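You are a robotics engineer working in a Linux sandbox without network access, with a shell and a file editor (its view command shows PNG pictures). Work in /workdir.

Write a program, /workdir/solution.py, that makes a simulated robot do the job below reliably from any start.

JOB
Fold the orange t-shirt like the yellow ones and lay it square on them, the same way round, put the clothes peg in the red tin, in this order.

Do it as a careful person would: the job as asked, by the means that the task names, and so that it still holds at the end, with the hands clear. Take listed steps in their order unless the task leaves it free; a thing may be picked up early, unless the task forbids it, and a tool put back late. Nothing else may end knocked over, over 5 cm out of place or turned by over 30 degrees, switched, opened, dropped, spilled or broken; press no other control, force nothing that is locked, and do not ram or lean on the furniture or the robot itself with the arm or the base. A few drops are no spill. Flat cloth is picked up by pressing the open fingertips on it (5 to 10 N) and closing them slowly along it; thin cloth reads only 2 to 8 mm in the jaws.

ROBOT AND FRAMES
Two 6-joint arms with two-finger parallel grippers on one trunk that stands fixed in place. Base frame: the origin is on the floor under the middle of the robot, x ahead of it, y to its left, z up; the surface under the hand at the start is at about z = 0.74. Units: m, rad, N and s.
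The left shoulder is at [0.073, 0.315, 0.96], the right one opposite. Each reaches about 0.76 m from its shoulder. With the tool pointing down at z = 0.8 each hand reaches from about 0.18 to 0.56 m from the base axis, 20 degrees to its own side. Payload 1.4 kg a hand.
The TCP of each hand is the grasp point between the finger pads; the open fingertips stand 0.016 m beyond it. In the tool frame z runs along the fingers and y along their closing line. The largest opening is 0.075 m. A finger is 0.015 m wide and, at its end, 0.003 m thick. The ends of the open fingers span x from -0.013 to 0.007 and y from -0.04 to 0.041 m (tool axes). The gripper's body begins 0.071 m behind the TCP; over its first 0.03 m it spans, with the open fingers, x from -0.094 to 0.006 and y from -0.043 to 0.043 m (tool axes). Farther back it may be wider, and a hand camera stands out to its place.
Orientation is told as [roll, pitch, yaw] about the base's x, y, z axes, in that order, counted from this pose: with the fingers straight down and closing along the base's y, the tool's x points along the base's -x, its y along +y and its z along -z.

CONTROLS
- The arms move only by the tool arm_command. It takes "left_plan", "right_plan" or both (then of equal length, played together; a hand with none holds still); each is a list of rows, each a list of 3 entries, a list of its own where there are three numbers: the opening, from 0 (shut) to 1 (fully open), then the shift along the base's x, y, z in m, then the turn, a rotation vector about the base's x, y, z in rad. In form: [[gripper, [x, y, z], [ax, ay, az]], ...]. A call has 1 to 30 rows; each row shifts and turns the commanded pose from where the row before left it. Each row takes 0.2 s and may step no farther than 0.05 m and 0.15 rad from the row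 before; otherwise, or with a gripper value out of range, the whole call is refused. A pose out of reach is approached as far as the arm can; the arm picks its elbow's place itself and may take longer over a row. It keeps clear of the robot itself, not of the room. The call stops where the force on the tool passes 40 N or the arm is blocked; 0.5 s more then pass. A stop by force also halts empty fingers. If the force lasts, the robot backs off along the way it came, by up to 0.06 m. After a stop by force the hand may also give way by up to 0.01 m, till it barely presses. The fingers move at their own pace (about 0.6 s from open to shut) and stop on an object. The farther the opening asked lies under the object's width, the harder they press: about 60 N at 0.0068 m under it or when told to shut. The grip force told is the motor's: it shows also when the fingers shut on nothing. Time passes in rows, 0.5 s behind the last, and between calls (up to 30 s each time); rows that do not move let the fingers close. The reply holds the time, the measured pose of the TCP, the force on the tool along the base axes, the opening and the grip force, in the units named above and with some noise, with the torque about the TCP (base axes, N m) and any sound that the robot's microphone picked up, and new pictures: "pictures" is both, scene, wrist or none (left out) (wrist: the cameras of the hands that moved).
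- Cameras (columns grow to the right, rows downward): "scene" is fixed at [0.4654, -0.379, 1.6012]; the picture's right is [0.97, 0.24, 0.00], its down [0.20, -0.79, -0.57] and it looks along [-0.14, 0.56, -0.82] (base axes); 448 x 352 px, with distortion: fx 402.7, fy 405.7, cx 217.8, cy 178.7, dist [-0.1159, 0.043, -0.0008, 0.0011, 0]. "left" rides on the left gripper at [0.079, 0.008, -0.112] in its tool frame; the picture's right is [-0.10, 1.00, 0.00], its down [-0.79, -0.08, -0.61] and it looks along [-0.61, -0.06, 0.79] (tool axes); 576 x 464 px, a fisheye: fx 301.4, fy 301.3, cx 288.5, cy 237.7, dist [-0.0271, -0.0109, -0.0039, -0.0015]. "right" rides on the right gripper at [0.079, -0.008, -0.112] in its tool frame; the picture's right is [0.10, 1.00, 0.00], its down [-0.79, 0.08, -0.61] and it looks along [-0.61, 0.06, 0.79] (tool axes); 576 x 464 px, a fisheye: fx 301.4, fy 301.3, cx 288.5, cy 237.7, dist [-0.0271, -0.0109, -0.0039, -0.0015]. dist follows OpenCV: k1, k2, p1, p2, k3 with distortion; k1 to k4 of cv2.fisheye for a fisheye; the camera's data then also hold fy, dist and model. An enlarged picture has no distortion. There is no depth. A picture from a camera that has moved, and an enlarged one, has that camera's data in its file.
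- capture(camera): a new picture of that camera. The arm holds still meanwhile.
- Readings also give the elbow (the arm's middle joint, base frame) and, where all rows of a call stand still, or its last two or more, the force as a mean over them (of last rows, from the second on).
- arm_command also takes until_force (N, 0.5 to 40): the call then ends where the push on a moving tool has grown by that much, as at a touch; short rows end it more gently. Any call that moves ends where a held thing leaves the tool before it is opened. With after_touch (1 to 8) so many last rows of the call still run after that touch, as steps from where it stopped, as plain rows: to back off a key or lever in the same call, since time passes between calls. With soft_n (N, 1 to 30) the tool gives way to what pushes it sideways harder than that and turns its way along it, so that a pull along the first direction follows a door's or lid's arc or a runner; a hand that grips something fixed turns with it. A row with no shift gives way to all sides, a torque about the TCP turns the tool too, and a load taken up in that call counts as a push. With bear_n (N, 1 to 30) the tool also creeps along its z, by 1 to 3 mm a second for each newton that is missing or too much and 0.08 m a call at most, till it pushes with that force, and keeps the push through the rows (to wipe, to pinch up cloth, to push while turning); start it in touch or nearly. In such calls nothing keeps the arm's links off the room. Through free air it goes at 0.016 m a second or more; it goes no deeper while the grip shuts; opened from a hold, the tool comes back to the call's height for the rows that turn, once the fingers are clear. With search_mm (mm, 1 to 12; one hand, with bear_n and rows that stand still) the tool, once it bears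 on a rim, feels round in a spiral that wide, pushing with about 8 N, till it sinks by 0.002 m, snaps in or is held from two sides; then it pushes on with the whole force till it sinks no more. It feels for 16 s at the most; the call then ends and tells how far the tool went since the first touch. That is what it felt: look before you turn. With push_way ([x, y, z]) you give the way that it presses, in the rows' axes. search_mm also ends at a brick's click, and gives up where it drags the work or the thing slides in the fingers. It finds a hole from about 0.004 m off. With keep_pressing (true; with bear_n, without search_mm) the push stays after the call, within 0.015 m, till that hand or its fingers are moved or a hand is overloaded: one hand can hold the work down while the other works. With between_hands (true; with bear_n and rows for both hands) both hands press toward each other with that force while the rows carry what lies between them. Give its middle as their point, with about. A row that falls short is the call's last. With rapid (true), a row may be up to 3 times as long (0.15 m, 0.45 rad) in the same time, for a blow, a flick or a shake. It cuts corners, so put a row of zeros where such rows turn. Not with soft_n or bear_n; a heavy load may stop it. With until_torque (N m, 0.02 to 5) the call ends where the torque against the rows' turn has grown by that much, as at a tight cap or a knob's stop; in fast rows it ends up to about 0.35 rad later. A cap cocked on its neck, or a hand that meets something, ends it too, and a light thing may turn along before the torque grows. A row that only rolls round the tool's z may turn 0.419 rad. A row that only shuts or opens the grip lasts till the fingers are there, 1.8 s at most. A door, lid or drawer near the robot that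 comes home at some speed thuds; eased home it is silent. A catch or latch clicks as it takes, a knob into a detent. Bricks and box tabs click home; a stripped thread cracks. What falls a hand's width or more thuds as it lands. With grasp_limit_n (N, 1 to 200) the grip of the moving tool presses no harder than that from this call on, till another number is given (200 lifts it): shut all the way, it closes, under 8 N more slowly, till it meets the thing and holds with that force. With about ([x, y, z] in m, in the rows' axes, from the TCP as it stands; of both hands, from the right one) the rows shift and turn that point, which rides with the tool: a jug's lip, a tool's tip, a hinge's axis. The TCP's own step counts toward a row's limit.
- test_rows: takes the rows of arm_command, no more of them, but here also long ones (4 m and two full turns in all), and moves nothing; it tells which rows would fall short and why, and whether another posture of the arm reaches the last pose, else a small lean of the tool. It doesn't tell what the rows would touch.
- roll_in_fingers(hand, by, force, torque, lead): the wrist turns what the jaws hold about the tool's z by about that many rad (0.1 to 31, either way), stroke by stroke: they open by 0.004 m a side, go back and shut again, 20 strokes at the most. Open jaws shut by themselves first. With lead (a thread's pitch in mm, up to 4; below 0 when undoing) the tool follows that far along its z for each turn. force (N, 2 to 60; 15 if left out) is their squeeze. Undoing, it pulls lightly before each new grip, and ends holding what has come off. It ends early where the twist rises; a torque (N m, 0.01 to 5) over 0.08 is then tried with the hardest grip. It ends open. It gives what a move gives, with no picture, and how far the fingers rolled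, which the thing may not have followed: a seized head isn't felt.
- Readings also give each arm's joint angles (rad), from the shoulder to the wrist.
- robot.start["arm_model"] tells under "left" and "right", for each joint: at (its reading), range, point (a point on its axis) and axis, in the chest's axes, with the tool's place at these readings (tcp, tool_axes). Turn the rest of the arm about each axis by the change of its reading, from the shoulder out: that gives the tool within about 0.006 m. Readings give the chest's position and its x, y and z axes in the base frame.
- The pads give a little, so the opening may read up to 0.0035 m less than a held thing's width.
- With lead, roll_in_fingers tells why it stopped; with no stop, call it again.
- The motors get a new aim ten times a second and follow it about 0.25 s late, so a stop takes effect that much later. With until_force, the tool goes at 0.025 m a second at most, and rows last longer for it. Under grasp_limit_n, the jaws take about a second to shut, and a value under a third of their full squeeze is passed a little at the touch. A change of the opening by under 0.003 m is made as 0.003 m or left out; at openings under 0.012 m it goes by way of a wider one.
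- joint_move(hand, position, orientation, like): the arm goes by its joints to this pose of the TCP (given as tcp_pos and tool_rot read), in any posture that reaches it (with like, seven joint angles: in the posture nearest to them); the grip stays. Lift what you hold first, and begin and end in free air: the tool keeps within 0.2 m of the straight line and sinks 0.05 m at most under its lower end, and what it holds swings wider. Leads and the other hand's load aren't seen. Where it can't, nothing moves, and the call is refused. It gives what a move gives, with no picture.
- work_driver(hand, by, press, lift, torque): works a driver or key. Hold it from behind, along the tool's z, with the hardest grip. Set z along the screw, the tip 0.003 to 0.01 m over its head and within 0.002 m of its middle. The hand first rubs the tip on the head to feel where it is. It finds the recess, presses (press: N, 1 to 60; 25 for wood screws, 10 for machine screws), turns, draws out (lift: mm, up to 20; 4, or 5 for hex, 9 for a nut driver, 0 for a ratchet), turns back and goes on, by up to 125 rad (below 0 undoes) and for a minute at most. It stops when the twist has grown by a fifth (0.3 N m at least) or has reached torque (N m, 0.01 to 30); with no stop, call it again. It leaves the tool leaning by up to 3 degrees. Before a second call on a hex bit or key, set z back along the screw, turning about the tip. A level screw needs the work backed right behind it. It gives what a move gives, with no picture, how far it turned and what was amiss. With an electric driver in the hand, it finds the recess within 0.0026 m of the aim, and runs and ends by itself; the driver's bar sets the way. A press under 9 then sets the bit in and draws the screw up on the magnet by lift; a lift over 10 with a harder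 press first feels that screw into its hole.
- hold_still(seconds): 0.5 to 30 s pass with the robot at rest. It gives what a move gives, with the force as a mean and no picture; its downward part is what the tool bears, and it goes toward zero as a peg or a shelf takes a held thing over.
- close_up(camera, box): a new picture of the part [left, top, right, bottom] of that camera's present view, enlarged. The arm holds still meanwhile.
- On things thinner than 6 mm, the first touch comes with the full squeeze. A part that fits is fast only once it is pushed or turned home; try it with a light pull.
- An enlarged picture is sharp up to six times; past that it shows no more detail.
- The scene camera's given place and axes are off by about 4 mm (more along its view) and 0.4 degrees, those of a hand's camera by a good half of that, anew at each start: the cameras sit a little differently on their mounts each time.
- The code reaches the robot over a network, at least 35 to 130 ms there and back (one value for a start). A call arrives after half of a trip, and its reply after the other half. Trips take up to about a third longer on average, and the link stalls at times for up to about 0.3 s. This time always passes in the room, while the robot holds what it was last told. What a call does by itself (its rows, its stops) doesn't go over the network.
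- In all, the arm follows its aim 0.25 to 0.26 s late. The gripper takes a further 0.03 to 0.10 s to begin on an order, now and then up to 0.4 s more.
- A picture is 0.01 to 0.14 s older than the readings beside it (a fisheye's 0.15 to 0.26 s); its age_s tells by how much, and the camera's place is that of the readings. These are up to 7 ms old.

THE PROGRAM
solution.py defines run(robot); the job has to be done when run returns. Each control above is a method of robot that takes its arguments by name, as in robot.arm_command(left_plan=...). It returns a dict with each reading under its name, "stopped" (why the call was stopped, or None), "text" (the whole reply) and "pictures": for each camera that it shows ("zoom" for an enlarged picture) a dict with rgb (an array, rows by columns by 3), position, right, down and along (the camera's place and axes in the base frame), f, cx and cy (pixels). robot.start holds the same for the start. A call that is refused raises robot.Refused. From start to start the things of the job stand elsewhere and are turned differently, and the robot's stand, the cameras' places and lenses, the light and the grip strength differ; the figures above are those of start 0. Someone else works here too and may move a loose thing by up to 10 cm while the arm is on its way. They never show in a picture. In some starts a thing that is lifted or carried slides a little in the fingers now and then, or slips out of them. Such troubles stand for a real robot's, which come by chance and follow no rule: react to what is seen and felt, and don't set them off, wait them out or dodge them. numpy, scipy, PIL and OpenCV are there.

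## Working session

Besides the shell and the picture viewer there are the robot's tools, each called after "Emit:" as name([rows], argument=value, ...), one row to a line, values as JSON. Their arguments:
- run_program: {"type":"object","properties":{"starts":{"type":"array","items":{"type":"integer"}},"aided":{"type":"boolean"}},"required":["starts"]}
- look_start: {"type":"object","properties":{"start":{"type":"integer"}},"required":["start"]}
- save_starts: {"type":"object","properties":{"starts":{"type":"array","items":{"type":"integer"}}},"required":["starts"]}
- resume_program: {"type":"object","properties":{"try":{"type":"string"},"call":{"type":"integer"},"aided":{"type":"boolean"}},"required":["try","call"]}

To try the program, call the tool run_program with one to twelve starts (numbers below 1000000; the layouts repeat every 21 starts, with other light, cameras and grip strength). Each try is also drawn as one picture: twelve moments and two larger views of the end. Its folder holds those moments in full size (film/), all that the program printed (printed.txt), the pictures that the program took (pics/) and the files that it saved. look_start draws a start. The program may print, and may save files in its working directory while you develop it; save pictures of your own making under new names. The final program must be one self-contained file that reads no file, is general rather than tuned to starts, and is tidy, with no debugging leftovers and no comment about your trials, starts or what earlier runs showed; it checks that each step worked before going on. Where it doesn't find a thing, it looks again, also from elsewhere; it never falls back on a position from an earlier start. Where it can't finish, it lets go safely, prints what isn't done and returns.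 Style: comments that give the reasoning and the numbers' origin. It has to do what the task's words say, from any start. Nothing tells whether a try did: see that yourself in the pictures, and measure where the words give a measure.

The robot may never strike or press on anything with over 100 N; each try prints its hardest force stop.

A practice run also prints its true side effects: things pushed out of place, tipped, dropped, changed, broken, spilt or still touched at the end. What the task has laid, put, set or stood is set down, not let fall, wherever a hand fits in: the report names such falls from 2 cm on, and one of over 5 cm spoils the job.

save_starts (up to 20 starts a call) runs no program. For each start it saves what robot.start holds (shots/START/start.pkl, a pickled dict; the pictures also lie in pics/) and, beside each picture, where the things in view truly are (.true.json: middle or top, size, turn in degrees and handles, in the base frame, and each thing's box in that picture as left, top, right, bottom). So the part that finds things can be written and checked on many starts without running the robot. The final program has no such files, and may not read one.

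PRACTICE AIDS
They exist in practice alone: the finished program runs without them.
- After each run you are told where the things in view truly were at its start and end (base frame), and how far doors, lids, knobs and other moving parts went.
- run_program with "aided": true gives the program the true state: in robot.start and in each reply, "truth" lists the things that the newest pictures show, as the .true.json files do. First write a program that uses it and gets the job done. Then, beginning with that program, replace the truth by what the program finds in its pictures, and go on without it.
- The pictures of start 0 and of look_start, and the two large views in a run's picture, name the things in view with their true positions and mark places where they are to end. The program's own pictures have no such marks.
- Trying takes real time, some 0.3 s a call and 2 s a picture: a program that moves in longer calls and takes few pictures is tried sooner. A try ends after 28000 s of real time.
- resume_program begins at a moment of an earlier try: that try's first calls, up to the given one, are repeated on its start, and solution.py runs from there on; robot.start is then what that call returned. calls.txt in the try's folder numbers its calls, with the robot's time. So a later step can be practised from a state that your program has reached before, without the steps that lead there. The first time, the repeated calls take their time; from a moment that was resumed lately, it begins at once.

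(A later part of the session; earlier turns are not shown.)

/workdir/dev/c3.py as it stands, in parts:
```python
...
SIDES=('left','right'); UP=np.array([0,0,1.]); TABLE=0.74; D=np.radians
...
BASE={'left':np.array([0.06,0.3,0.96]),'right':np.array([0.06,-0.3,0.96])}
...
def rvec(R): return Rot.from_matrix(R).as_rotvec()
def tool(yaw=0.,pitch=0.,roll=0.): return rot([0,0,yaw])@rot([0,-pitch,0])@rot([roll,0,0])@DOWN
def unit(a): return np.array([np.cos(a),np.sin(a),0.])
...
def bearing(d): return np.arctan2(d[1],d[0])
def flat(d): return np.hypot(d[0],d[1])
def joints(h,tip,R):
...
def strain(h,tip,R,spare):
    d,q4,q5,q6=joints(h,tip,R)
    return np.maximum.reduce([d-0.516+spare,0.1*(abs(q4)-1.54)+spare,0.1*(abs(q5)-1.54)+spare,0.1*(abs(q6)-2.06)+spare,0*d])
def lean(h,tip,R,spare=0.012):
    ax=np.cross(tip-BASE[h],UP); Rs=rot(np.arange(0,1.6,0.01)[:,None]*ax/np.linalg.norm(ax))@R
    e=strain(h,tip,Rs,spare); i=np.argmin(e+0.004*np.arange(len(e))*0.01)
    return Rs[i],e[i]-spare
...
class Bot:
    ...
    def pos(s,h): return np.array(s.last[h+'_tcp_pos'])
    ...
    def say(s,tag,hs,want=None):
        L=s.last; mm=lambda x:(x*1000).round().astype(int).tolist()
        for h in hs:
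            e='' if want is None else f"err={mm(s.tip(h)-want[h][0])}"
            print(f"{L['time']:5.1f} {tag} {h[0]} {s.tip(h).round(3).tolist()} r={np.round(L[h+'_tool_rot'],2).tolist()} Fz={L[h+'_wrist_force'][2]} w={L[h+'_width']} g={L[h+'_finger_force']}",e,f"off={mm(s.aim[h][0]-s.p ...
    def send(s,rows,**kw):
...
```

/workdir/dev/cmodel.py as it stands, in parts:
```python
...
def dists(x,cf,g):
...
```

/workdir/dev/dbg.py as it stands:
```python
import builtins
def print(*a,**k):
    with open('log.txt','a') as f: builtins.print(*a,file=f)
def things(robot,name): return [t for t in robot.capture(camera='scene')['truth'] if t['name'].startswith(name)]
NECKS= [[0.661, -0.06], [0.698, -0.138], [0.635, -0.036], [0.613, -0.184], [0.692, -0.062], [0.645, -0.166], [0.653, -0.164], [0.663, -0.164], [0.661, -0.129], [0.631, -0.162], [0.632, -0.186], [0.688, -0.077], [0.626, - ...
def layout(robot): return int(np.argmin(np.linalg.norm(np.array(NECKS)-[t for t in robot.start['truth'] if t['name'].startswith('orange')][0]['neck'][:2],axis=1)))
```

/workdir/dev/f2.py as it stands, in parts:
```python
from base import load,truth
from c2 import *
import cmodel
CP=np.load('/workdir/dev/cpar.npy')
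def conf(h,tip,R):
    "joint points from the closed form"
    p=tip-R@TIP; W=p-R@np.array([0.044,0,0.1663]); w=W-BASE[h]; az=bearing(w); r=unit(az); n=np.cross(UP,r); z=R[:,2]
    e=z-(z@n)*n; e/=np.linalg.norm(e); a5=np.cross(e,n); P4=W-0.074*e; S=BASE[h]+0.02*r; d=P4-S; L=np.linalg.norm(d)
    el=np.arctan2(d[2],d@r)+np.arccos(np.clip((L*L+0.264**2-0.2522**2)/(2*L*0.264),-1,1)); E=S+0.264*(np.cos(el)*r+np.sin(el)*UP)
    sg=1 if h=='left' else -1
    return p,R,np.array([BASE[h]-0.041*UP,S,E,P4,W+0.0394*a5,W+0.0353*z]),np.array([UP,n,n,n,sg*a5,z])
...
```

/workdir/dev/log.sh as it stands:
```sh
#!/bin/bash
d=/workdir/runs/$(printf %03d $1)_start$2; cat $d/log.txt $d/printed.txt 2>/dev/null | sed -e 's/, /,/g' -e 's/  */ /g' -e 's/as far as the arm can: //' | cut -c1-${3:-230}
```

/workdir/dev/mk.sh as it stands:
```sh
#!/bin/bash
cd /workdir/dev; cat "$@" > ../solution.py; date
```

View /workdir/dev/o.png

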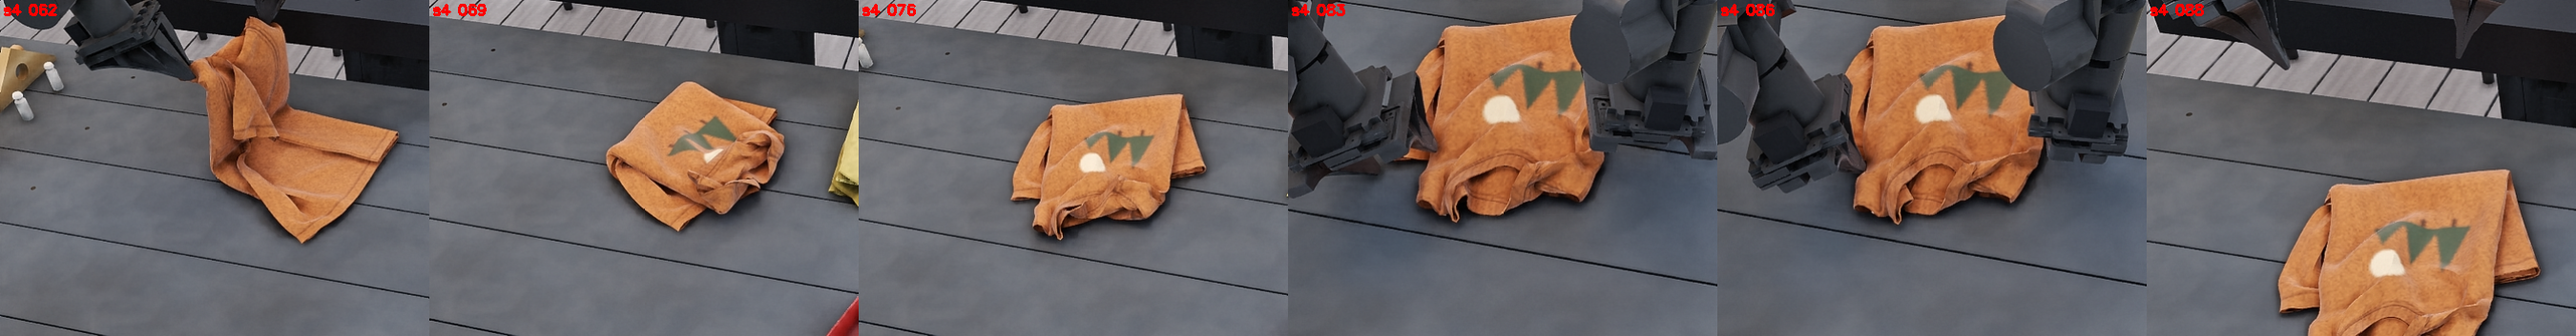

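```bash
cd /workdir/dev; sed -i 's/^from c2 import/from c3 import/' f2.py; cat > o9.py <<'E'
from f2 import *
from scipy.optimize import differential_evolution as de
def ev(l,r,g=0.6,spare=0.025):
    cf={h:[np.array(a)[None] for a in conf(h,*c)] for h,c in(('left',l),('right',r))}
    o,_=cmodel.dists(CP,cf,np.full(1,g)); o={k:float(v[0]) for k,v in o.items()}
    return o,float(strain('left',*l,spare)+strain('right',*r,spare))
def best(Pl,Pr,f,bounds,cost,want=0.035):
    def J(x):
        Rl,Rr=f(D(x)); o,e=ev((Pl,Rl),(Pr,Rr)); v=cost(x)+2000*sum(max(0,want-d) for d in o.values())+8000*e
        return v if np.isfinite(v) else 1e5
    r=de(J,bounds,seed=1,maxiter=25,popsize=10,polish=False); Rl,Rr=f(D(r.x)); o,e=ev((Pl,Rl),(Pr,Rr))
    return r.x.round().astype(int).tolist(),{k:round(v*1000) for k,v in o.items()},round(e,3)
if __name__=='__main__':
  for al,S in((-100,(0.25,-0.29)),(-115,(0.25,-0.27))):
    a=D(al); u=unit(a); v=np.cross(UP,u); O=np.array([*S,TABLE])-0.41*u-0.02*v; P=lambda uu,w,z=0:O+uu*u+w*v+z*UP
    print(al,P(0.012,0.03).round(2),P(0.012,0.16).round(2),P(0.42,0.03).round(2),P(0.42,0.16).round(2))
    for cl,cr in((90,90),(90,270),(0,90),(0,180),(0,0)):
        print(cl,cr,'pinch',best(P(0.012,0.03),P(0.012,0.16),lambda x:(tool(a+D(cl)+x[0],x[1]),tool(a+D(cr)+x[2],x[3])),[(-40,40),(-40,40)]*2,lambda x:(x**2).sum()/60))
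    for uu,z in((0.2,0.15),(0.42,0.02)):
        print(uu,best(P(uu,0.03,z),P(uu,0.16,z),lambda x:(tool(a+D(90)+x[0],x[1],x[2]),tool(a+D(90)+x[3],x[4],x[5])),[(-50,50),(-40,50),(-50,50)]*2,lambda x:(x[[0,1,3,4]]**2).sum()/60+((x[[2,5]]+20)**2).sum()/200))
E
time python3 o9.py 2>&1 | grep -v Warn
```

```text
-100 [0.33 0.1  0.74] [0.46 0.08 0.74] [ 0.26 -0.3   0.74] [ 0.39 -0.32  0.74]
90 90 pinch ([-29, 36, 0, 24], {'left': 35, 'right': 144, 'arms': 28}, 0.0)
90 270 pinch ([5, -15, -13, -21], {'left': 103, 'right': 145, 'arms': -5}, 0.0)
0 90 pinch ([17, 40, 15, 20], {'left': 92, 'right': 148, 'arms': 27}, 0.0)
0 180 pinch ([-26, -18, -22, 18], {'left': 35, 'right': 216, 'arms': 26}, 0.0)
0 0 pinch ([-12, -9, 31, -22], {'left': 72, 'right': 236, 'arms': 26}, 0.0)
0.2 ([9, 3, -43, 6, -1, 5], {'left': 122, 'right': 222, 'arms': 36}, 0.0)
0.42 ([-30, 37, -47, -1, -15, -13], {'left': 36, 'right': 168, 'arms': 35}, 0.0)
-115 [0.43 0.09 0.74] [0.55 0.03 0.74] [ 0.25 -0.28  0.74] [ 0.37 -0.34  0.74]
90 90 pinch ([-9, 32, 40, 28], {'left': 128, 'right': 230, 'arms': 15}, 0.0)
90 270 pinch ([9, 3, -2, -40], {'left': 155, 'right': 215, 'arms': -8}, 0.008)
0 90 pinch ([-22, -29, 38, 28], {'left': 100, 'right': 229, 'arms': 28}, 0.0)
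0 180 pinch ([-24, -19, 10, 33], {'left': 107, 'right': 303, 'arms': 19}, 0.0)
0 0 pinch ([-10, -8, 31, -40], {'left': 147, 'right': 319, 'arms': 29}, 0.009)
0.2 ([9, -1, -33, -2, -4, 11], {'left': 172, 'right': 251, 'arms': 37}, 0.0)
0.42 ([-17, 32, -46, -4, -17, -14], {'left': 36, 'right': 169, 'arms': 36}, 0.0)
real	0m12.854s
user	0m12.932s
sys	0m0.044s
```

```bash
cd /workdir/dev; ./log.sh 14 11 170 | grep -vE "^(left_|right_|time|chest|truth|$)" | sed -n '9,22p;38,50p' | cut -c1-150
```

```text
 14.4 jaws l [0.29,-0.118,0.752] r=[0.05,0.04,0.13] Fz=-0.8 w=0.045 g=0.1 off=[3,-3,20] 
 15.4 off l [0.291,-0.119,0.797] r=[0.03,0.03,0.13] Fz=-1.5 w=0.045 g=0.0 err=[1,-1,-5] off=[2,-2,25] 
 16.7 above l [0.39,-0.076,0.797] r=[0.01,-0.14,0.15] Fz=-1.1 w=0.0298 g=0.0 err=[-12,7,-5] off=[13,-9,30] 
 17.7 near l [0.414,-0.093,0.797] r=[-0.07,-0.22,0.12] Fz=1.5 w=0.0298 g=0.1 err=[11,-10,35] off=[2,0,-4] 
 19.7 jaws l [0.418,-0.097,0.782] r=[-0.09,-0.24,0.12] Fz=1.3 w=0.0298 g=0.1 off=[-2,4,-25] 
 24.5 jaws l [0.419,-0.097,0.746] r=[-0.08,-0.24,0.12] Fz=8.2 w=0.0 g=43.2 off=[-2,4,-25] 
 26.1 up l [0.414,-0.092,0.75] r=[-0.06,-0.23,0.11] Fz=0.2 w=0.0 g=42.9 off=[2,-1,21] 
 27.2 jaws l [0.413,-0.091,0.751] r=[-0.05,-0.22,0.11] Fz=-0.9 w=0.0301 g=0.1 off=[3,-2,21] 
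 28.2 off l [0.416,-0.091,0.792] r=[-0.06,-0.23,0.11] Fz=-1.3 w=0.0301 g=0.1 err=[3,-1,-8] off=[0,-1,29] 
 29.6 above l [0.345,-0.209,0.809] r=[-0.1,-0.54,-0.34] Fz=0.6 w=0.045 g=0.1 err=[-6,5,7] off=[6,-6,21] 
 30.8 near l [0.356,-0.223,0.795] r=[-0.14,-0.62,-0.34] Fz=1.4 w=0.045 g=0.1 err=[5,-8,33] off=[1,2,-11] 
 32.8 jaws l [0.358,-0.225,0.775] r=[-0.14,-0.63,-0.34] Fz=2.0 w=0.045 g=0.0 off=[-1,4,-25] 
 38.1 jaws l [0.367,-0.239,0.75] r=[-0.2,-0.69,-0.31] Fz=8.0 w=0.0 g=43.6 off=[-9,18,-25] 
 39.7 up l [0.364,-0.231,0.753] r=[-0.16,-0.66,-0.33] Fz=0.2 w=0.0 g=44.1 off=[-6,10,22] 
 70.7 jaws r [0.419,-0.318,0.758] r=[0.01,0.02,0.43] Fz=-2.2 w=0.0446 g=0.1 off=[7,3,10] 
 71.7 off r [0.426,-0.318,0.809] r=[-0.0,-0.01,0.44] Fz=-2.1 w=0.0446 g=0.1 err=[7,0,2] off=[0,2,9] 
 72.9 above r [0.54,-0.257,0.824] r=[-0.02,-0.07,0.45] Fz=-0.7 w=0.0298 g=0.0 err=[17,2,22] off=[-16,1,-13] 
 74.3 near r [0.512,-0.26,0.769] r=[0.02,0.05,0.41] Fz=1.0 w=0.0298 g=0.0 err=[-11,-1,7] off=[-5,2,-20] 
 76.3 jaws r [0.515,-0.259,0.749] r=[0.01,0.04,0.41] Fz=1.6 w=0.0298 g=0.0 off=[-8,1,-25] 
 79.7 jaws r [0.515,-0.259,0.743] r=[0.01,0.04,0.4] Fz=8.3 w=0.0 g=43.2 off=[-8,1,-25] 
 81.5 up r [0.506,-0.261,0.747] r=[0.02,0.07,0.4] Fz=-1.3 w=0.0 g=44.0 off=[0,3,21] 
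 82.5 jaws r [0.505,-0.26,0.748] r=[0.02,0.08,0.4] Fz=-1.3 w=0.0301 g=0.0 off=[2,2,20] 
 83.5 off r [0.506,-0.261,0.791] r=[0.02,0.08,0.4] Fz=-1.4 w=0.0301 g=0.0 err=[2,-1,-7] off=[0,3,27] 
 85.1 above r [0.624,-0.219,0.807] r=[0.09,-0.44,0.4] Fz=-2.2 w=0.045 g=0.0 err=[-13,0,5] off=[13,2,22] 
 86.3 near r [0.643,-0.219,0.781] r=[0.1,-0.5,0.4] Fz=-0.2 w=0.045 g=0.0 err=[6,1,19] off=[8,1,3] 
 88.3 jaws r [0.657,-0.217,0.777] r=[0.09,-0.56,0.41] Fz=1.7 w=0.045 g=0.1 off=[-6,0,-25] 
 96.2 jaws r [0.675,-0.213,0.745] r=[0.08,-0.63,0.43] Fz=8.5 w=0.0 g=8.5 off=[-23,-4,-25] 
```

```bash
cd /workdir/dev; cat > k1.py <<'E'
WRIST=np.array([0.044,0,0.1663]); UPPER,FORE,LINK=0.264,0.2522,0.074
def ik(h,p,R):
    w=p-R@WRIST-BASE[h]; az=bearing(w); r=unit(az); z=R[:,2]; x=R[:,0]
    pitch=np.arctan2(z[2],z@r); out=flat(w)-0.02-LINK*np.cos(pitch); up=w[2]-LINK*np.sin(pitch); d=min(np.hypot(out,up),UPPER+FORE-1e-6)
    el=np.arctan2(up,out)+np.arccos((d*d+UPPER**2-FORE**2)/(2*d*UPPER)); fo=np.arctan2(up,out)-np.arccos((d*d+FORE**2-UPPER**2)/(2*d*FORE))
    a=np.sin(pitch)*r-np.cos(pitch)*UP
    return np.array([az,el,fo-el,(pitch-fo+np.pi)%(2*np.pi)-np.pi,np.arcsin(np.clip(z@np.cross(UP,r),-1,1)),np.arctan2(np.cross(a,x)@z,a@x)])
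def fk(h,q):
    r=unit(q[0]); el,fo,pitch=np.cumsum(q[1:4]); ray=lambda t:np.cos(t)*r+np.sin(t)*UP
    z=np.cos(q[4])*ray(pitch)+np.sin(q[4])*np.cross(UP,r); a=ray(pitch-np.pi/2); x=np.cos(q[5])*a+np.sin(q[5])*np.cross(z,a)
    R=np.stack([x,np.cross(z,x),z],1)
    return BASE[h]+0.02*r+UPPER*ray(el)+FORE*ray(fo)+LINK*ray(pitch)+R@WRIST,R
E
cat > e11.py <<'E'
import pickle
def run(robot):
    b=Bot(robot); rng=np.random.default_rng(layout(robot)); rec=[]
    for h,sg in zip(SIDES,(1,-1)):
        P=np.array([0.35,0.27*sg,0.97]); b.last=robot.joint_move(hand=h,position=P.tolist(),orientation=[0,0,0]); b.aim[h]=(P,tool(0))
    print(b.last['text'][:200])
    for i in range(56):
        qs={}
        for h,sg in zip(SIDES,(1,-1)):
            q0=ik(h,*b.aim[h])
            while True:
                if i%4==0:
                    tip=np.array([rng.uniform(0.27,0.72),sg*rng.uniform(0.13,0.3),rng.uniform(0.86,1.08)]); R=lean(h,tip,tool(rng.uniform(-1.2,1.2),rng.uniform(-0.1,0.6),rng.uniform(-0.3,0.3)),0.025)[0]
                    q=ik(h,tip-R@TIP,R)
                else: q=q0+rng.normal(size=6)*[0.05,0.09,0.09,0.1,0.12,0.12]
                ok=True
                for k in np.linspace(0,1,6)[1:]:
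                    p,R=fk(h,q0+(q-q0)*k); ok&=strain(h,p+R@TIP,R,0.012)<=0 and p[2]>0.86 and p[0]>0.25 and 0.12<p[1]*sg<0.33
                if ok: break
            qs[h]=(q0,q)
        for n in range(3,30):
            rows={}
            for h,(q0,q) in qs.items():
                ps=[fk(h,q0+(q-q0)*k) for k in np.linspace(0,1,n+1)]; ps[0]=b.aim[h]
                rows[h]=[[1.,(c[0]-a[0]).tolist(),rvec(c[1]@a[1].T).tolist()] for a,c in zip(ps,ps[1:])]
            if all(np.linalg.norm(r[1])<0.045 and np.linalg.norm(r[2])<0.145 for v in rows.values() for r in v): break
        ok=b.send(rows)
        for h in SIDES: rec.append((h,ok,qs[h][0],qs[h][1],ik(h,b.pos(h),b.R(h)),b.last[h+'_joint angles']))
        if not ok: b.say('bad',SIDES)
    pickle.dump(rec,open('rec.pkl','wb'))
E
python3 - <<'E'
exec(open('c3.py').read()+open('k1.py').read())
for h in SIDES:
    R=tool(0.5,0.4,0.3); p=np.array([0.45,0.1,0.85]); q=ik(h,p,R); p2,R2=fk(h,q); print(q.round(3),abs(p2-p).max(),abs(R2-R).max(),joints(h,p+R@TIP,R))
E
./mk.sh c3.py dbg.py k1.py e11.py
```

```text
[-0.571  0.673 -0.821 -1.514  0.487 -1.155] 1.1102230246251565e-16 3.3306690738754696e-16 (np.float64(0.47330270816791936), np.float64(1.2737942898225691), np.float64(0.4872369121078933), np.float64(-1.154554852887825))
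[ 0.72   0.572 -0.664 -1.027  0.209  0.207] 3.3306690738754696e-16 6.661338147750939e-16 (np.float64(0.48804770269435854), np.float64(0.787120270319163), np.float64(0.2085071242147254), np.float64(0.2073891098223009))
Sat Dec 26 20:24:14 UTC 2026
```

Emit:
run_program(starts=[11,13,1,4,6], aided=true)

```text
start 11: the program ran to its end; ended at 90 s after 58 calls; force stops 0; side effects: none; picture: runs/015_start11/film.png
truly, at the start (base frame, m): orange t-shirt middle [0.503, -0.158, 0.742], its own corners (two of the hem, then the upper outer ends) [[0.224, -0.1, 0.742], [0.358, -0.404, 0.742], [0.709, -0.343, 0.743], [0.506, 0.119, 0.743]], the middle of its top edge [0.688, -0.077, 0.742], 100% lying open; clothes peg middle [0.539, 0.258, 0.747], turned -83.0 degrees; peg tin top [0.679, 0.31, 0.744], turned -94.0 degrees; folded yellow t-shirt middle [0.314, 0.307, 0.771], turned -93.0 degrees; folded yellow t-shirt middle [0.324, 0.296, 0.75], turned -95.0 degrees; red tin middle [0.679, 0.31, 0.76], turned -94.0 degrees
truly, at the end (base frame, m): orange t-shirt middle [0.503, -0.158, 0.742], its own corners (two of the hem, then the upper outer ends) [[0.224, -0.1, 0.742], [0.358, -0.404, 0.742], [0.709, -0.343, 0.743], [0.506, 0.119, 0.743]], the middle of its top edge [0.688, -0.077, 0.742], 100% lying open; clothes peg middle [0.539, 0.258, 0.747], turned -83.0 degrees; peg tin top [0.679, 0.31, 0.744], turned -94.0 degrees; red tin middle [0.679, 0.31, 0.76], turned -94.0 degrees; folded yellow t-shirt middle [0.314, 0.307, 0.771], turned -93.0 degrees; folded yellow t-shirt middle [0.324, 0.296, 0.75], turned -95.0 degrees

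start 13: the program ran to its end; ended at 88 s after 58 calls; force stops 0; side effects: none; picture: runs/015_start13/film.png
truly, at the start (base frame, m): orange t-shirt middle [0.562, -0.14, 0.742], its own corners (two of the hem, then the upper outer ends) [[0.348, 0.049, 0.742], [0.315, -0.283, 0.742], [0.652, -0.402, 0.743], [0.701, 0.1, 0.743]], the middle of its top edge [0.764, -0.159, 0.742], 100% lying open; clothes peg middle [0.548, 0.263, 0.747], turned -92.0 degrees; peg tin top [0.697, 0.346, 0.744], turned -128.0 degrees; folded yellow t-shirt middle [0.364, 0.279, 0.771], turned -85.0 degrees; folded yellow t-shirt middle [0.377, 0.275, 0.75], turned -88.0 degrees
truly, at the end (base frame, m): orange t-shirt middle [0.562, -0.14, 0.742], its own corners (two of the hem, then the upper outer ends) [[0.348, 0.049, 0.742], [0.315, -0.283, 0.742], [0.652, -0.402, 0.743], [0.701, 0.1, 0.743]], the middle of its top edge [0.764, -0.159, 0.742], 100% lying open; clothes peg middle [0.548, 0.263, 0.747], turned -92.0 degrees; peg tin top [0.697, 0.346, 0.744], turned -128.0 degrees; folded yellow t-shirt middle [0.364, 0.279, 0.771], turned -85.0 degrees; folded yellow t-shirt middle [0.377, 0.275, 0.75], turned -88.0 degrees; red tin middle [0.697, 0.346, 0.76], turned -128.0 degrees

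start 1: the program ran to its end; ended at 94 s after 58 calls; force stops 0; side effects: none; picture: runs/015_start1/film.png
truly, at the start (base frame, m): orange t-shirt middle [0.497, -0.113, 0.742], its own corners (two of the hem, then the upper outer ends) [[0.288, 0.081, 0.742], [0.247, -0.249, 0.742], [0.579, -0.377, 0.743], [0.642, 0.123, 0.743]], the middle of its top edge [0.698, -0.138, 0.742], 100% lying open; clothes peg middle [0.537, 0.368, 0.747], turned -89.0 degrees; peg tin top [0.653, 0.319, 0.744], turned -67.0 degrees; folded yellow t-shirt middle [0.341, 0.342, 0.771], turned -106.0 degrees; folded yellow t-shirt middle [0.348, 0.332, 0.75], turned -109.0 degrees
truly, at the end (base frame, m): orange t-shirt middle [0.497, -0.113, 0.742], its own corners (two of the hem, then the upper outer ends) [[0.288, 0.081, 0.742], [0.247, -0.249, 0.742], [0.579, -0.377, 0.743], [0.642, 0.123, 0.743]], the middle of its top edge [0.698, -0.138, 0.742], 100% lying open; clothes peg middle [0.537, 0.368, 0.747], turned -89.0 degrees; peg tin top [0.653, 0.319, 0.744], turned -67.0 degrees; folded yellow t-shirt middle [0.341, 0.342, 0.771], turned -106.0 degrees; folded yellow t-shirt middle [0.348, 0.332, 0.75], turned -109.0 degrees

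start 4: the program ran to its end; ended at 95 s after 58 calls; force stops 0; side effects: none; picture: runs/015_start4/film.png
truly, at the start (base frame, m): orange t-shirt middle [0.492, -0.098, 0.742], its own corners (two of the hem, then the upper outer ends) [[0.234, 0.025, 0.742], [0.294, -0.303, 0.742], [0.65, -0.326, 0.743], [0.56, 0.171, 0.743]], the middle of its top edge [0.692, -0.062, 0.742], 100% lying open; clothes peg middle [0.515, 0.396, 0.747], turned -73.0 degrees; peg tin top [0.668, 0.339, 0.744], turned -112.0 degrees; folded yellow t-shirt middle [0.336, 0.309, 0.771], turned -88.0 degrees; folded yellow t-shirt middle [0.347, 0.302, 0.75], turned -90.0 degrees
truly, at the end (base frame, m): orange t-shirt middle [0.492, -0.098, 0.742], its own corners (two of the hem, then the upper outer ends) [[0.234, 0.025, 0.742], [0.294, -0.303, 0.742], [0.65, -0.326, 0.743], [0.56, 0.171, 0.743]], the middle of its top edge [0.692, -0.062, 0.742], 100% lying open; clothes peg middle [0.515, 0.396, 0.747], turned -73.0 degrees; peg tin top [0.668, 0.339, 0.744], turned -112.0 degrees; red tin middle [0.668, 0.339, 0.76], turned -112.0 degrees; chimney middle [0.47, -0.475, 0.759], turned -90.0 degrees; plain gable middle [0.475, -0.535, 0.777], turned 0.0 degrees; porch post middle [0.37, -0.475, 0.764], turned -90.0 degrees; folded yellow t-shirt middle [0.336, 0.309, 0.771], turned -88.0 degrees; folded yellow t-shirt middle [0.347, 0.302, 0.75], turned -90.0 degrees; long green log middle [0.475, -0.595, 0.75], turned 0.0 degrees; porch post middle [0.29, -0.475, 0.764], turned -90.0 degrees

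start 6: the program ran to its end; ended at 97 s after 58 calls; force stops 0; side effects: none; picture: runs/015_start6/film.png
truly, at the start (base frame, m): orange t-shirt middle [0.45, -0.177, 0.742], its own corners (two of the hem, then the upper outer ends) [[0.209, -0.025, 0.742], [0.229, -0.357, 0.742], [0.58, -0.421, 0.743], [0.549, 0.082, 0.743]], the middle of its top edge [0.653, -0.164, 0.742], 100% lying open; clothes peg middle [0.486, 0.206, 0.747], turned -89.0 degrees; peg tin top [0.637, 0.212, 0.744], turned -99.0 degrees; folded yellow t-shirt middle [0.305, 0.282, 0.771], turned -82.0 degrees; folded yellow t-shirt middle [0.319, 0.281, 0.75], turned -84.0 degrees
truly, at the end (base frame, m): orange t-shirt middle [0.45, -0.177, 0.742], its own corners (two of the hem, then the upper outer ends) [[0.209, -0.025, 0.742], [0.229, -0.357, 0.742], [0.58, -0.421, 0.743], [0.549, 0.082, 0.743]], the middle of its top edge [0.653, -0.164, 0.742], 100% lying open; clothes peg middle [0.486, 0.206, 0.747], turned -89.0 degrees; peg tin top [0.637, 0.212, 0.744], turned -99.0 degrees; red tin middle [0.637, 0.212, 0.76], turned -99.0 degrees; folded yellow t-shirt middle [0.305, 0.282, 0.771], turned -82.0 degrees; folded yellow t-shirt middle [0.319, 0.281, 0.75], turned -84.0 degrees; porch post middle [0.32, -0.575, 0.764], turned -90.0 degrees; porch post middle [0.24, -0.575, 0.764], turned -90.0 degrees; chimney middle [0.42, -0.575, 0.759], turned -90.0 degrees
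```

```bash
cd /workdir; ls; ls dev; ls runs | tail -20; cat dev/c3.py
```

```text
dev
pics
runs
shots
solution.py
start0
an14.py
an15.py
base.py
c2.py
c3.py
cdata.pkl
cmodel.py
col.py
core.py
cpar.npy
cpar.pkl
d1.py
d2.py
d3.py
dbg.py
e1.py
e10.py
e11.py
e2.py
e3.py
e4.py
e5.py
e6.py
e7.py
e8.py
e9.py
f2.py
fake.py
fitc.py
fitc2.py
k1.py
log.sh
m_left0.png
m_left1.png
m_right0.png
m_right1.png
m_scene0.png
m_scene1.png
mk.sh
mont.py
o.png
o1.py
o2.py
o3.py
o4.py
o5.py
o6.py
o7.py
o8.py
o9.py
ov.py
pin.py
reach.py
s1.py
s2.py
sheet.py
v1.py
v2.py
zs.py
012_start7
012_start8
012_start9
013_start1
013_start11
013_start13
013_start3
013_start4
013_start8
014_start1
014_start11
014_start13
014_start4
014_start6
014_start8
015_start1
015_start11
015_start13
015_start4
015_start6
import numpy as np, cv2
from scipy.spatial.transform import Rotation as Rot
SIDES=('left','right'); UP=np.array([0,0,1.]); TABLE=0.74; D=np.radians
DOWN=np.diag([-1.,1.,-1.]); TIP=np.array([-0.003,0,0.014])
BASE={'left':np.array([0.06,0.3,0.96]),'right':np.array([0.06,-0.3,0.96])}
def rot(v): return Rot.from_rotvec(v).as_matrix()
def rvec(R): return Rot.from_matrix(R).as_rotvec()
def tool(yaw=0.,pitch=0.,roll=0.): return rot([0,0,yaw])@rot([0,-pitch,0])@rot([roll,0,0])@DOWN
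def unit(a): return np.array([np.cos(a),np.sin(a),0.])
def slerp(A,B,t): return rot(t*rvec(B@A.T))@A
def bearing(d): return np.arctan2(d[1],d[0])
def flat(d): return np.hypot(d[0],d[1])
def joints(h,tip,R):
    w=tip-R@(TIP+[0.044,0,0.1663])-BASE[h]; z=R[...,2]; x=R[...,0]
    az=np.arctan2(w[...,1],w[...,0]); c,s=np.cos(az),np.sin(az)
    zr=z[...,0]*c+z[...,1]*s; pitch=np.arctan2(z[...,2],zr); q5=np.arcsin(np.clip(z[...,1]*c-z[...,0]*s,-1,1))
    r=np.hypot(w[...,0],w[...,1])-0.02-0.074*np.cos(pitch); up=w[...,2]-0.074*np.sin(pitch); d=np.hypot(r,up)
    q4=np.arctan2(up,r)-np.arccos(np.clip((d*d+0.2522**2-0.264**2)/(2*d*0.2522),-1,1))-0.24-pitch
    a=np.stack([np.sin(pitch)*c,np.sin(pitch)*s,-np.cos(pitch)],-1)
    q6=np.arctan2((np.cross(a,x)*z).sum(-1),(a*x).sum(-1))
    return d,q4,q5,q6
def strain(h,tip,R,spare):
    d,q4,q5,q6=joints(h,tip,R)
    return np.maximum.reduce([d-0.516+spare,0.1*(abs(q4)-1.54)+spare,0.1*(abs(q5)-1.54)+spare,0.1*(abs(q6)-2.06)+spare,0*d])
def lean(h,tip,R,spare=0.012):
    ax=np.cross(tip-BASE[h],UP); Rs=rot(np.arange(0,1.6,0.01)[:,None]*ax/np.linalg.norm(ax))@R
    e=strain(h,tip,Rs,spare); i=np.argmin(e+0.004*np.arange(len(e))*0.01)
    return Rs[i],e[i]-spare
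def project(p,X):
    d=np.asarray(X,float)-p['position']
    x,y,z=d@p['right'],d@p['down'],d@p['along']
    fy=p.get('fy',p['f'])
    if p.get('model')=='fisheye':
        r=np.hypot(x,y); t=np.arctan2(r,z); k=p['dist']
        td=t*(1+k[0]*t**2+k[1]*t**4+k[2]*t**6+k[3]*t**8); s=td/np.maximum(r,1e-9)
        u,v=x*s,y*s; ok=t<1.15
    else:
        ok=z>0.01; z=np.where(ok,z,1); u,v=x/z,y/z
        if 'dist' in p and p.get('model')=='radial':
            k1,k2,p1,p2,k3=p['dist']; r2=u*u+v*v; ok=ok&(r2<1.2); g=1+k1*r2+k2*r2**2+k3*r2**3
            u,v=u*g+2*p1*u*v+p2*(r2+2*u*u), v*g+p1*(r2+2*v*v)+2*p2*u*v
    return np.stack([np.where(ok,p['f']*u+p['cx'],-1e4),np.where(ok,fy*v+p['cy'],-1e4)],-1)
class Bot:
    def __init__(s,robot):
        s.r=robot; s.last=robot.start; s.cam=robot.start['pictures'].get('scene') or robot.capture(camera='scene')['pictures']['scene']
        s.grip={h:min(1.,s.last[h+'_width']/0.075) if s.last[h+'_width']>0.012 else 0. for h in SIDES}
        s.aim={h:(s.pos(h)+0.005*UP,s.R(h)) for h in SIDES}
    def pos(s,h): return np.array(s.last[h+'_tcp_pos'])
    def R(s,h): return Rot.from_euler('xyz',s.last[h+'_tool_rot']).as_matrix()@DOWN
    def tip(s,h): return s.pos(h)+s.R(h)@TIP
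    def say(s,tag,hs,want=None):
        L=s.last; mm=lambda x:(x*1000).round().astype(int).tolist()
        for h in hs:
            e='' if want is None else f"err={mm(s.tip(h)-want[h][0])}"
            print(f"{L['time']:5.1f} {tag} {h[0]} {s.tip(h).round(3).tolist()} r={np.round(L[h+'_tool_rot'],2).tolist()} Fz={L[h+'_wrist_force'][2]} w={L[h+'_width']} g={L[h+'_finger_force']}",e,f"off={mm(s.aim[h][0]-s.pos(h))}",L['stopped'] or '',*[f'!! {k[-20:]}: {v}' for k,v in L.items() if k.startswith(h+' ') and 'joints allow' not in k or 'sound' in k])
    def send(s,rows,**kw):
        s.last=s.r.arm_command(**{h+'_plan':r for h,r in rows.items()},**kw)
        ok=not s.last['stopped'] and not any('out of reach' in k for k in s.last)
        for h in rows:
            s.grip[h]=rows[h][-1][0]; p,R=s.aim[h]
            for _,d,t in rows[h]: p,R=p+d,rot(t)@R
            if 'bear_n' in kw: p[2]=s.pos(h)[2]-0.025
            s.aim[h]=(p,R) if ok else (s.pos(h),s.R(h))
        return ok
    def plan(s,way,speed,turn,spare):
        hs=list(way); cur={h:(s.tip(h),s.R(h)) for h in hs}; pose={h:(s.pos(h),s.R(h)) for h in hs}; rows={h:[] for h in hs}
        off={h:s.aim[h][0]-s.pos(h) for h in hs}; twist={h:s.aim[h][1]@s.R(h).T for h in hs}
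        def fit(h,t,R):
            R2,e=lean(h,t-R@TIP+off[h]+twist[h]@R@TIP,twist[h]@R,spare); return twist[h].T@R2,e
        for i in range(len(way[hs[0]])):
            end={h:(np.array(way[h][i][0],float),fit(h,np.array(way[h][i][0],float),way[h][i][1])[0]) for h in hs}
            n=int(max(1,np.ceil(max(max(np.linalg.norm(end[h][0]-cur[h][0])/speed,np.linalg.norm(rvec(end[h][1]@cur[h][1].T))/turn) for h in hs)/0.2)))
            for j in range(1,n+1):
                d={}
                for h in hs:
                    t=cur[h][0]+(end[h][0]-cur[h][0])*j/n
                    R,e=fit(h,t,slerp(cur[h][1],end[h][1],j/n))
                    if e>0: print('  unreachable',h,t.round(3),round(e,3))
                    p=t-R@TIP; d[h]=(p-pose[h][0],rvec(R@pose[h][1].T)); pose[h]=(p,R)
                m=int(np.ceil(max(max(np.linalg.norm(a)/0.049,np.linalg.norm(b)/0.148) for a,b in d.values())+1e-9))
                for h in hs: rows[h]+=[[s.grip[h],(d[h][0]/m).tolist(),(d[h][1]/m).tolist()]]*m
            cur=end
        return rows
    def move(s,tag='',speed=0.2,turn=0.74,tol=None,spare=0.018,kw={},**way):
        way={h:(w if isinstance(w,list) else [w]) for h,w in way.items()}; end={h:w[-1] for h,w in way.items()}
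        rows=s.plan(way,speed,turn,spare); ok=True
        for i in range(0,len(next(iter(rows.values()))),30):
            ok=s.send({h:rows[h][i:i+30] for h in way},**kw); s.say(tag,way,end)
            if not ok: break
        for _ in range(2):
            if s.last['stopped']: break
            off={h:[end[h]] for h in way if not ok or tol and np.linalg.norm(s.tip(h)-end[h][0])>tol}
            if not off: break
            if not ok: spare+=0.01
            ok=s.send({h:r[:30] for h,r in s.plan(off,min(speed,0.1),turn,spare).items()},**kw); s.say(tag+'+',off,end)
        return ok
    def jaws(s,seq,creep=0.,**kw):
        n=max(len(v) for v in seq.values())
        ok=s.send({h:[[float(g),[0,0,creep],[0,0,0]] for g in list(v)+[v[-1]]*(n-len(v))] for h,v in seq.items()},**kw); s.say('jaws',seq); return ok
    def pinch(s,op=0.45,n=7,kw={},least=0.0012,**tg):
        at={}
        for _ in range(3):
            for h in tg: s.grip[h]=op
            s.move('above',**{h:(tg[h][0]+0.035*UP,tg[h][1]) for h in tg})
            s.move('near',speed=0.1,tol=0.006,**{h:(tg[h][0]+0.012*UP,tg[h][1]) for h in tg})
            press=dict(bear_n=n,push_way=[0,0,-1])
            s.jaws({h:[op]*6 for h in tg},**press,**kw); at.update({h:s.tip(h) for h in tg}); s.touch=s.last['pictures']
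            s.jaws({h:list(np.linspace(op,0,int(op*14)+3)[1:])+[0,0] for h in tg},creep=-0.0002,**press)
            s.send({h:[[0,[0,0,0.01],[0,0,0]]]*4 for h in tg},**kw); s.say('up',tg)
            tg={h:v for h,v in tg.items() if s.last[h+'_width']<least}
            if not tg: break
            s.jaws({h:[op] for h in tg})
        return at
    def zoom(s,pts):
        p=s.cam; uv=project(p,np.array(pts,float)); H,W=p['rgb'].shape[:2]
        a=np.clip(uv.min(0),0,[W,H]); b=np.clip(uv.max(0),0,[W,H])
        return s.r.close_up(camera='scene',box=[int(a[0]),int(a[1]),int(b[0]),int(b[1])])['pictures']['zoom']
    def near(s,c,d=0.1): return s.zoom([np.array(c)+d*np.array([i,j,k]) for i in(-1,1) for j in(-1,1) for k in(-.4,.4)])
def frame(t):
    c=np.array(t['own_corners']); o=(c[0]+c[1])/2; u=np.array(t['neck'])-o; u[2]=0; u/=np.linalg.norm(u); return o,u,np.cross(UP,u),np.arctan2(u[1],u[0])
```

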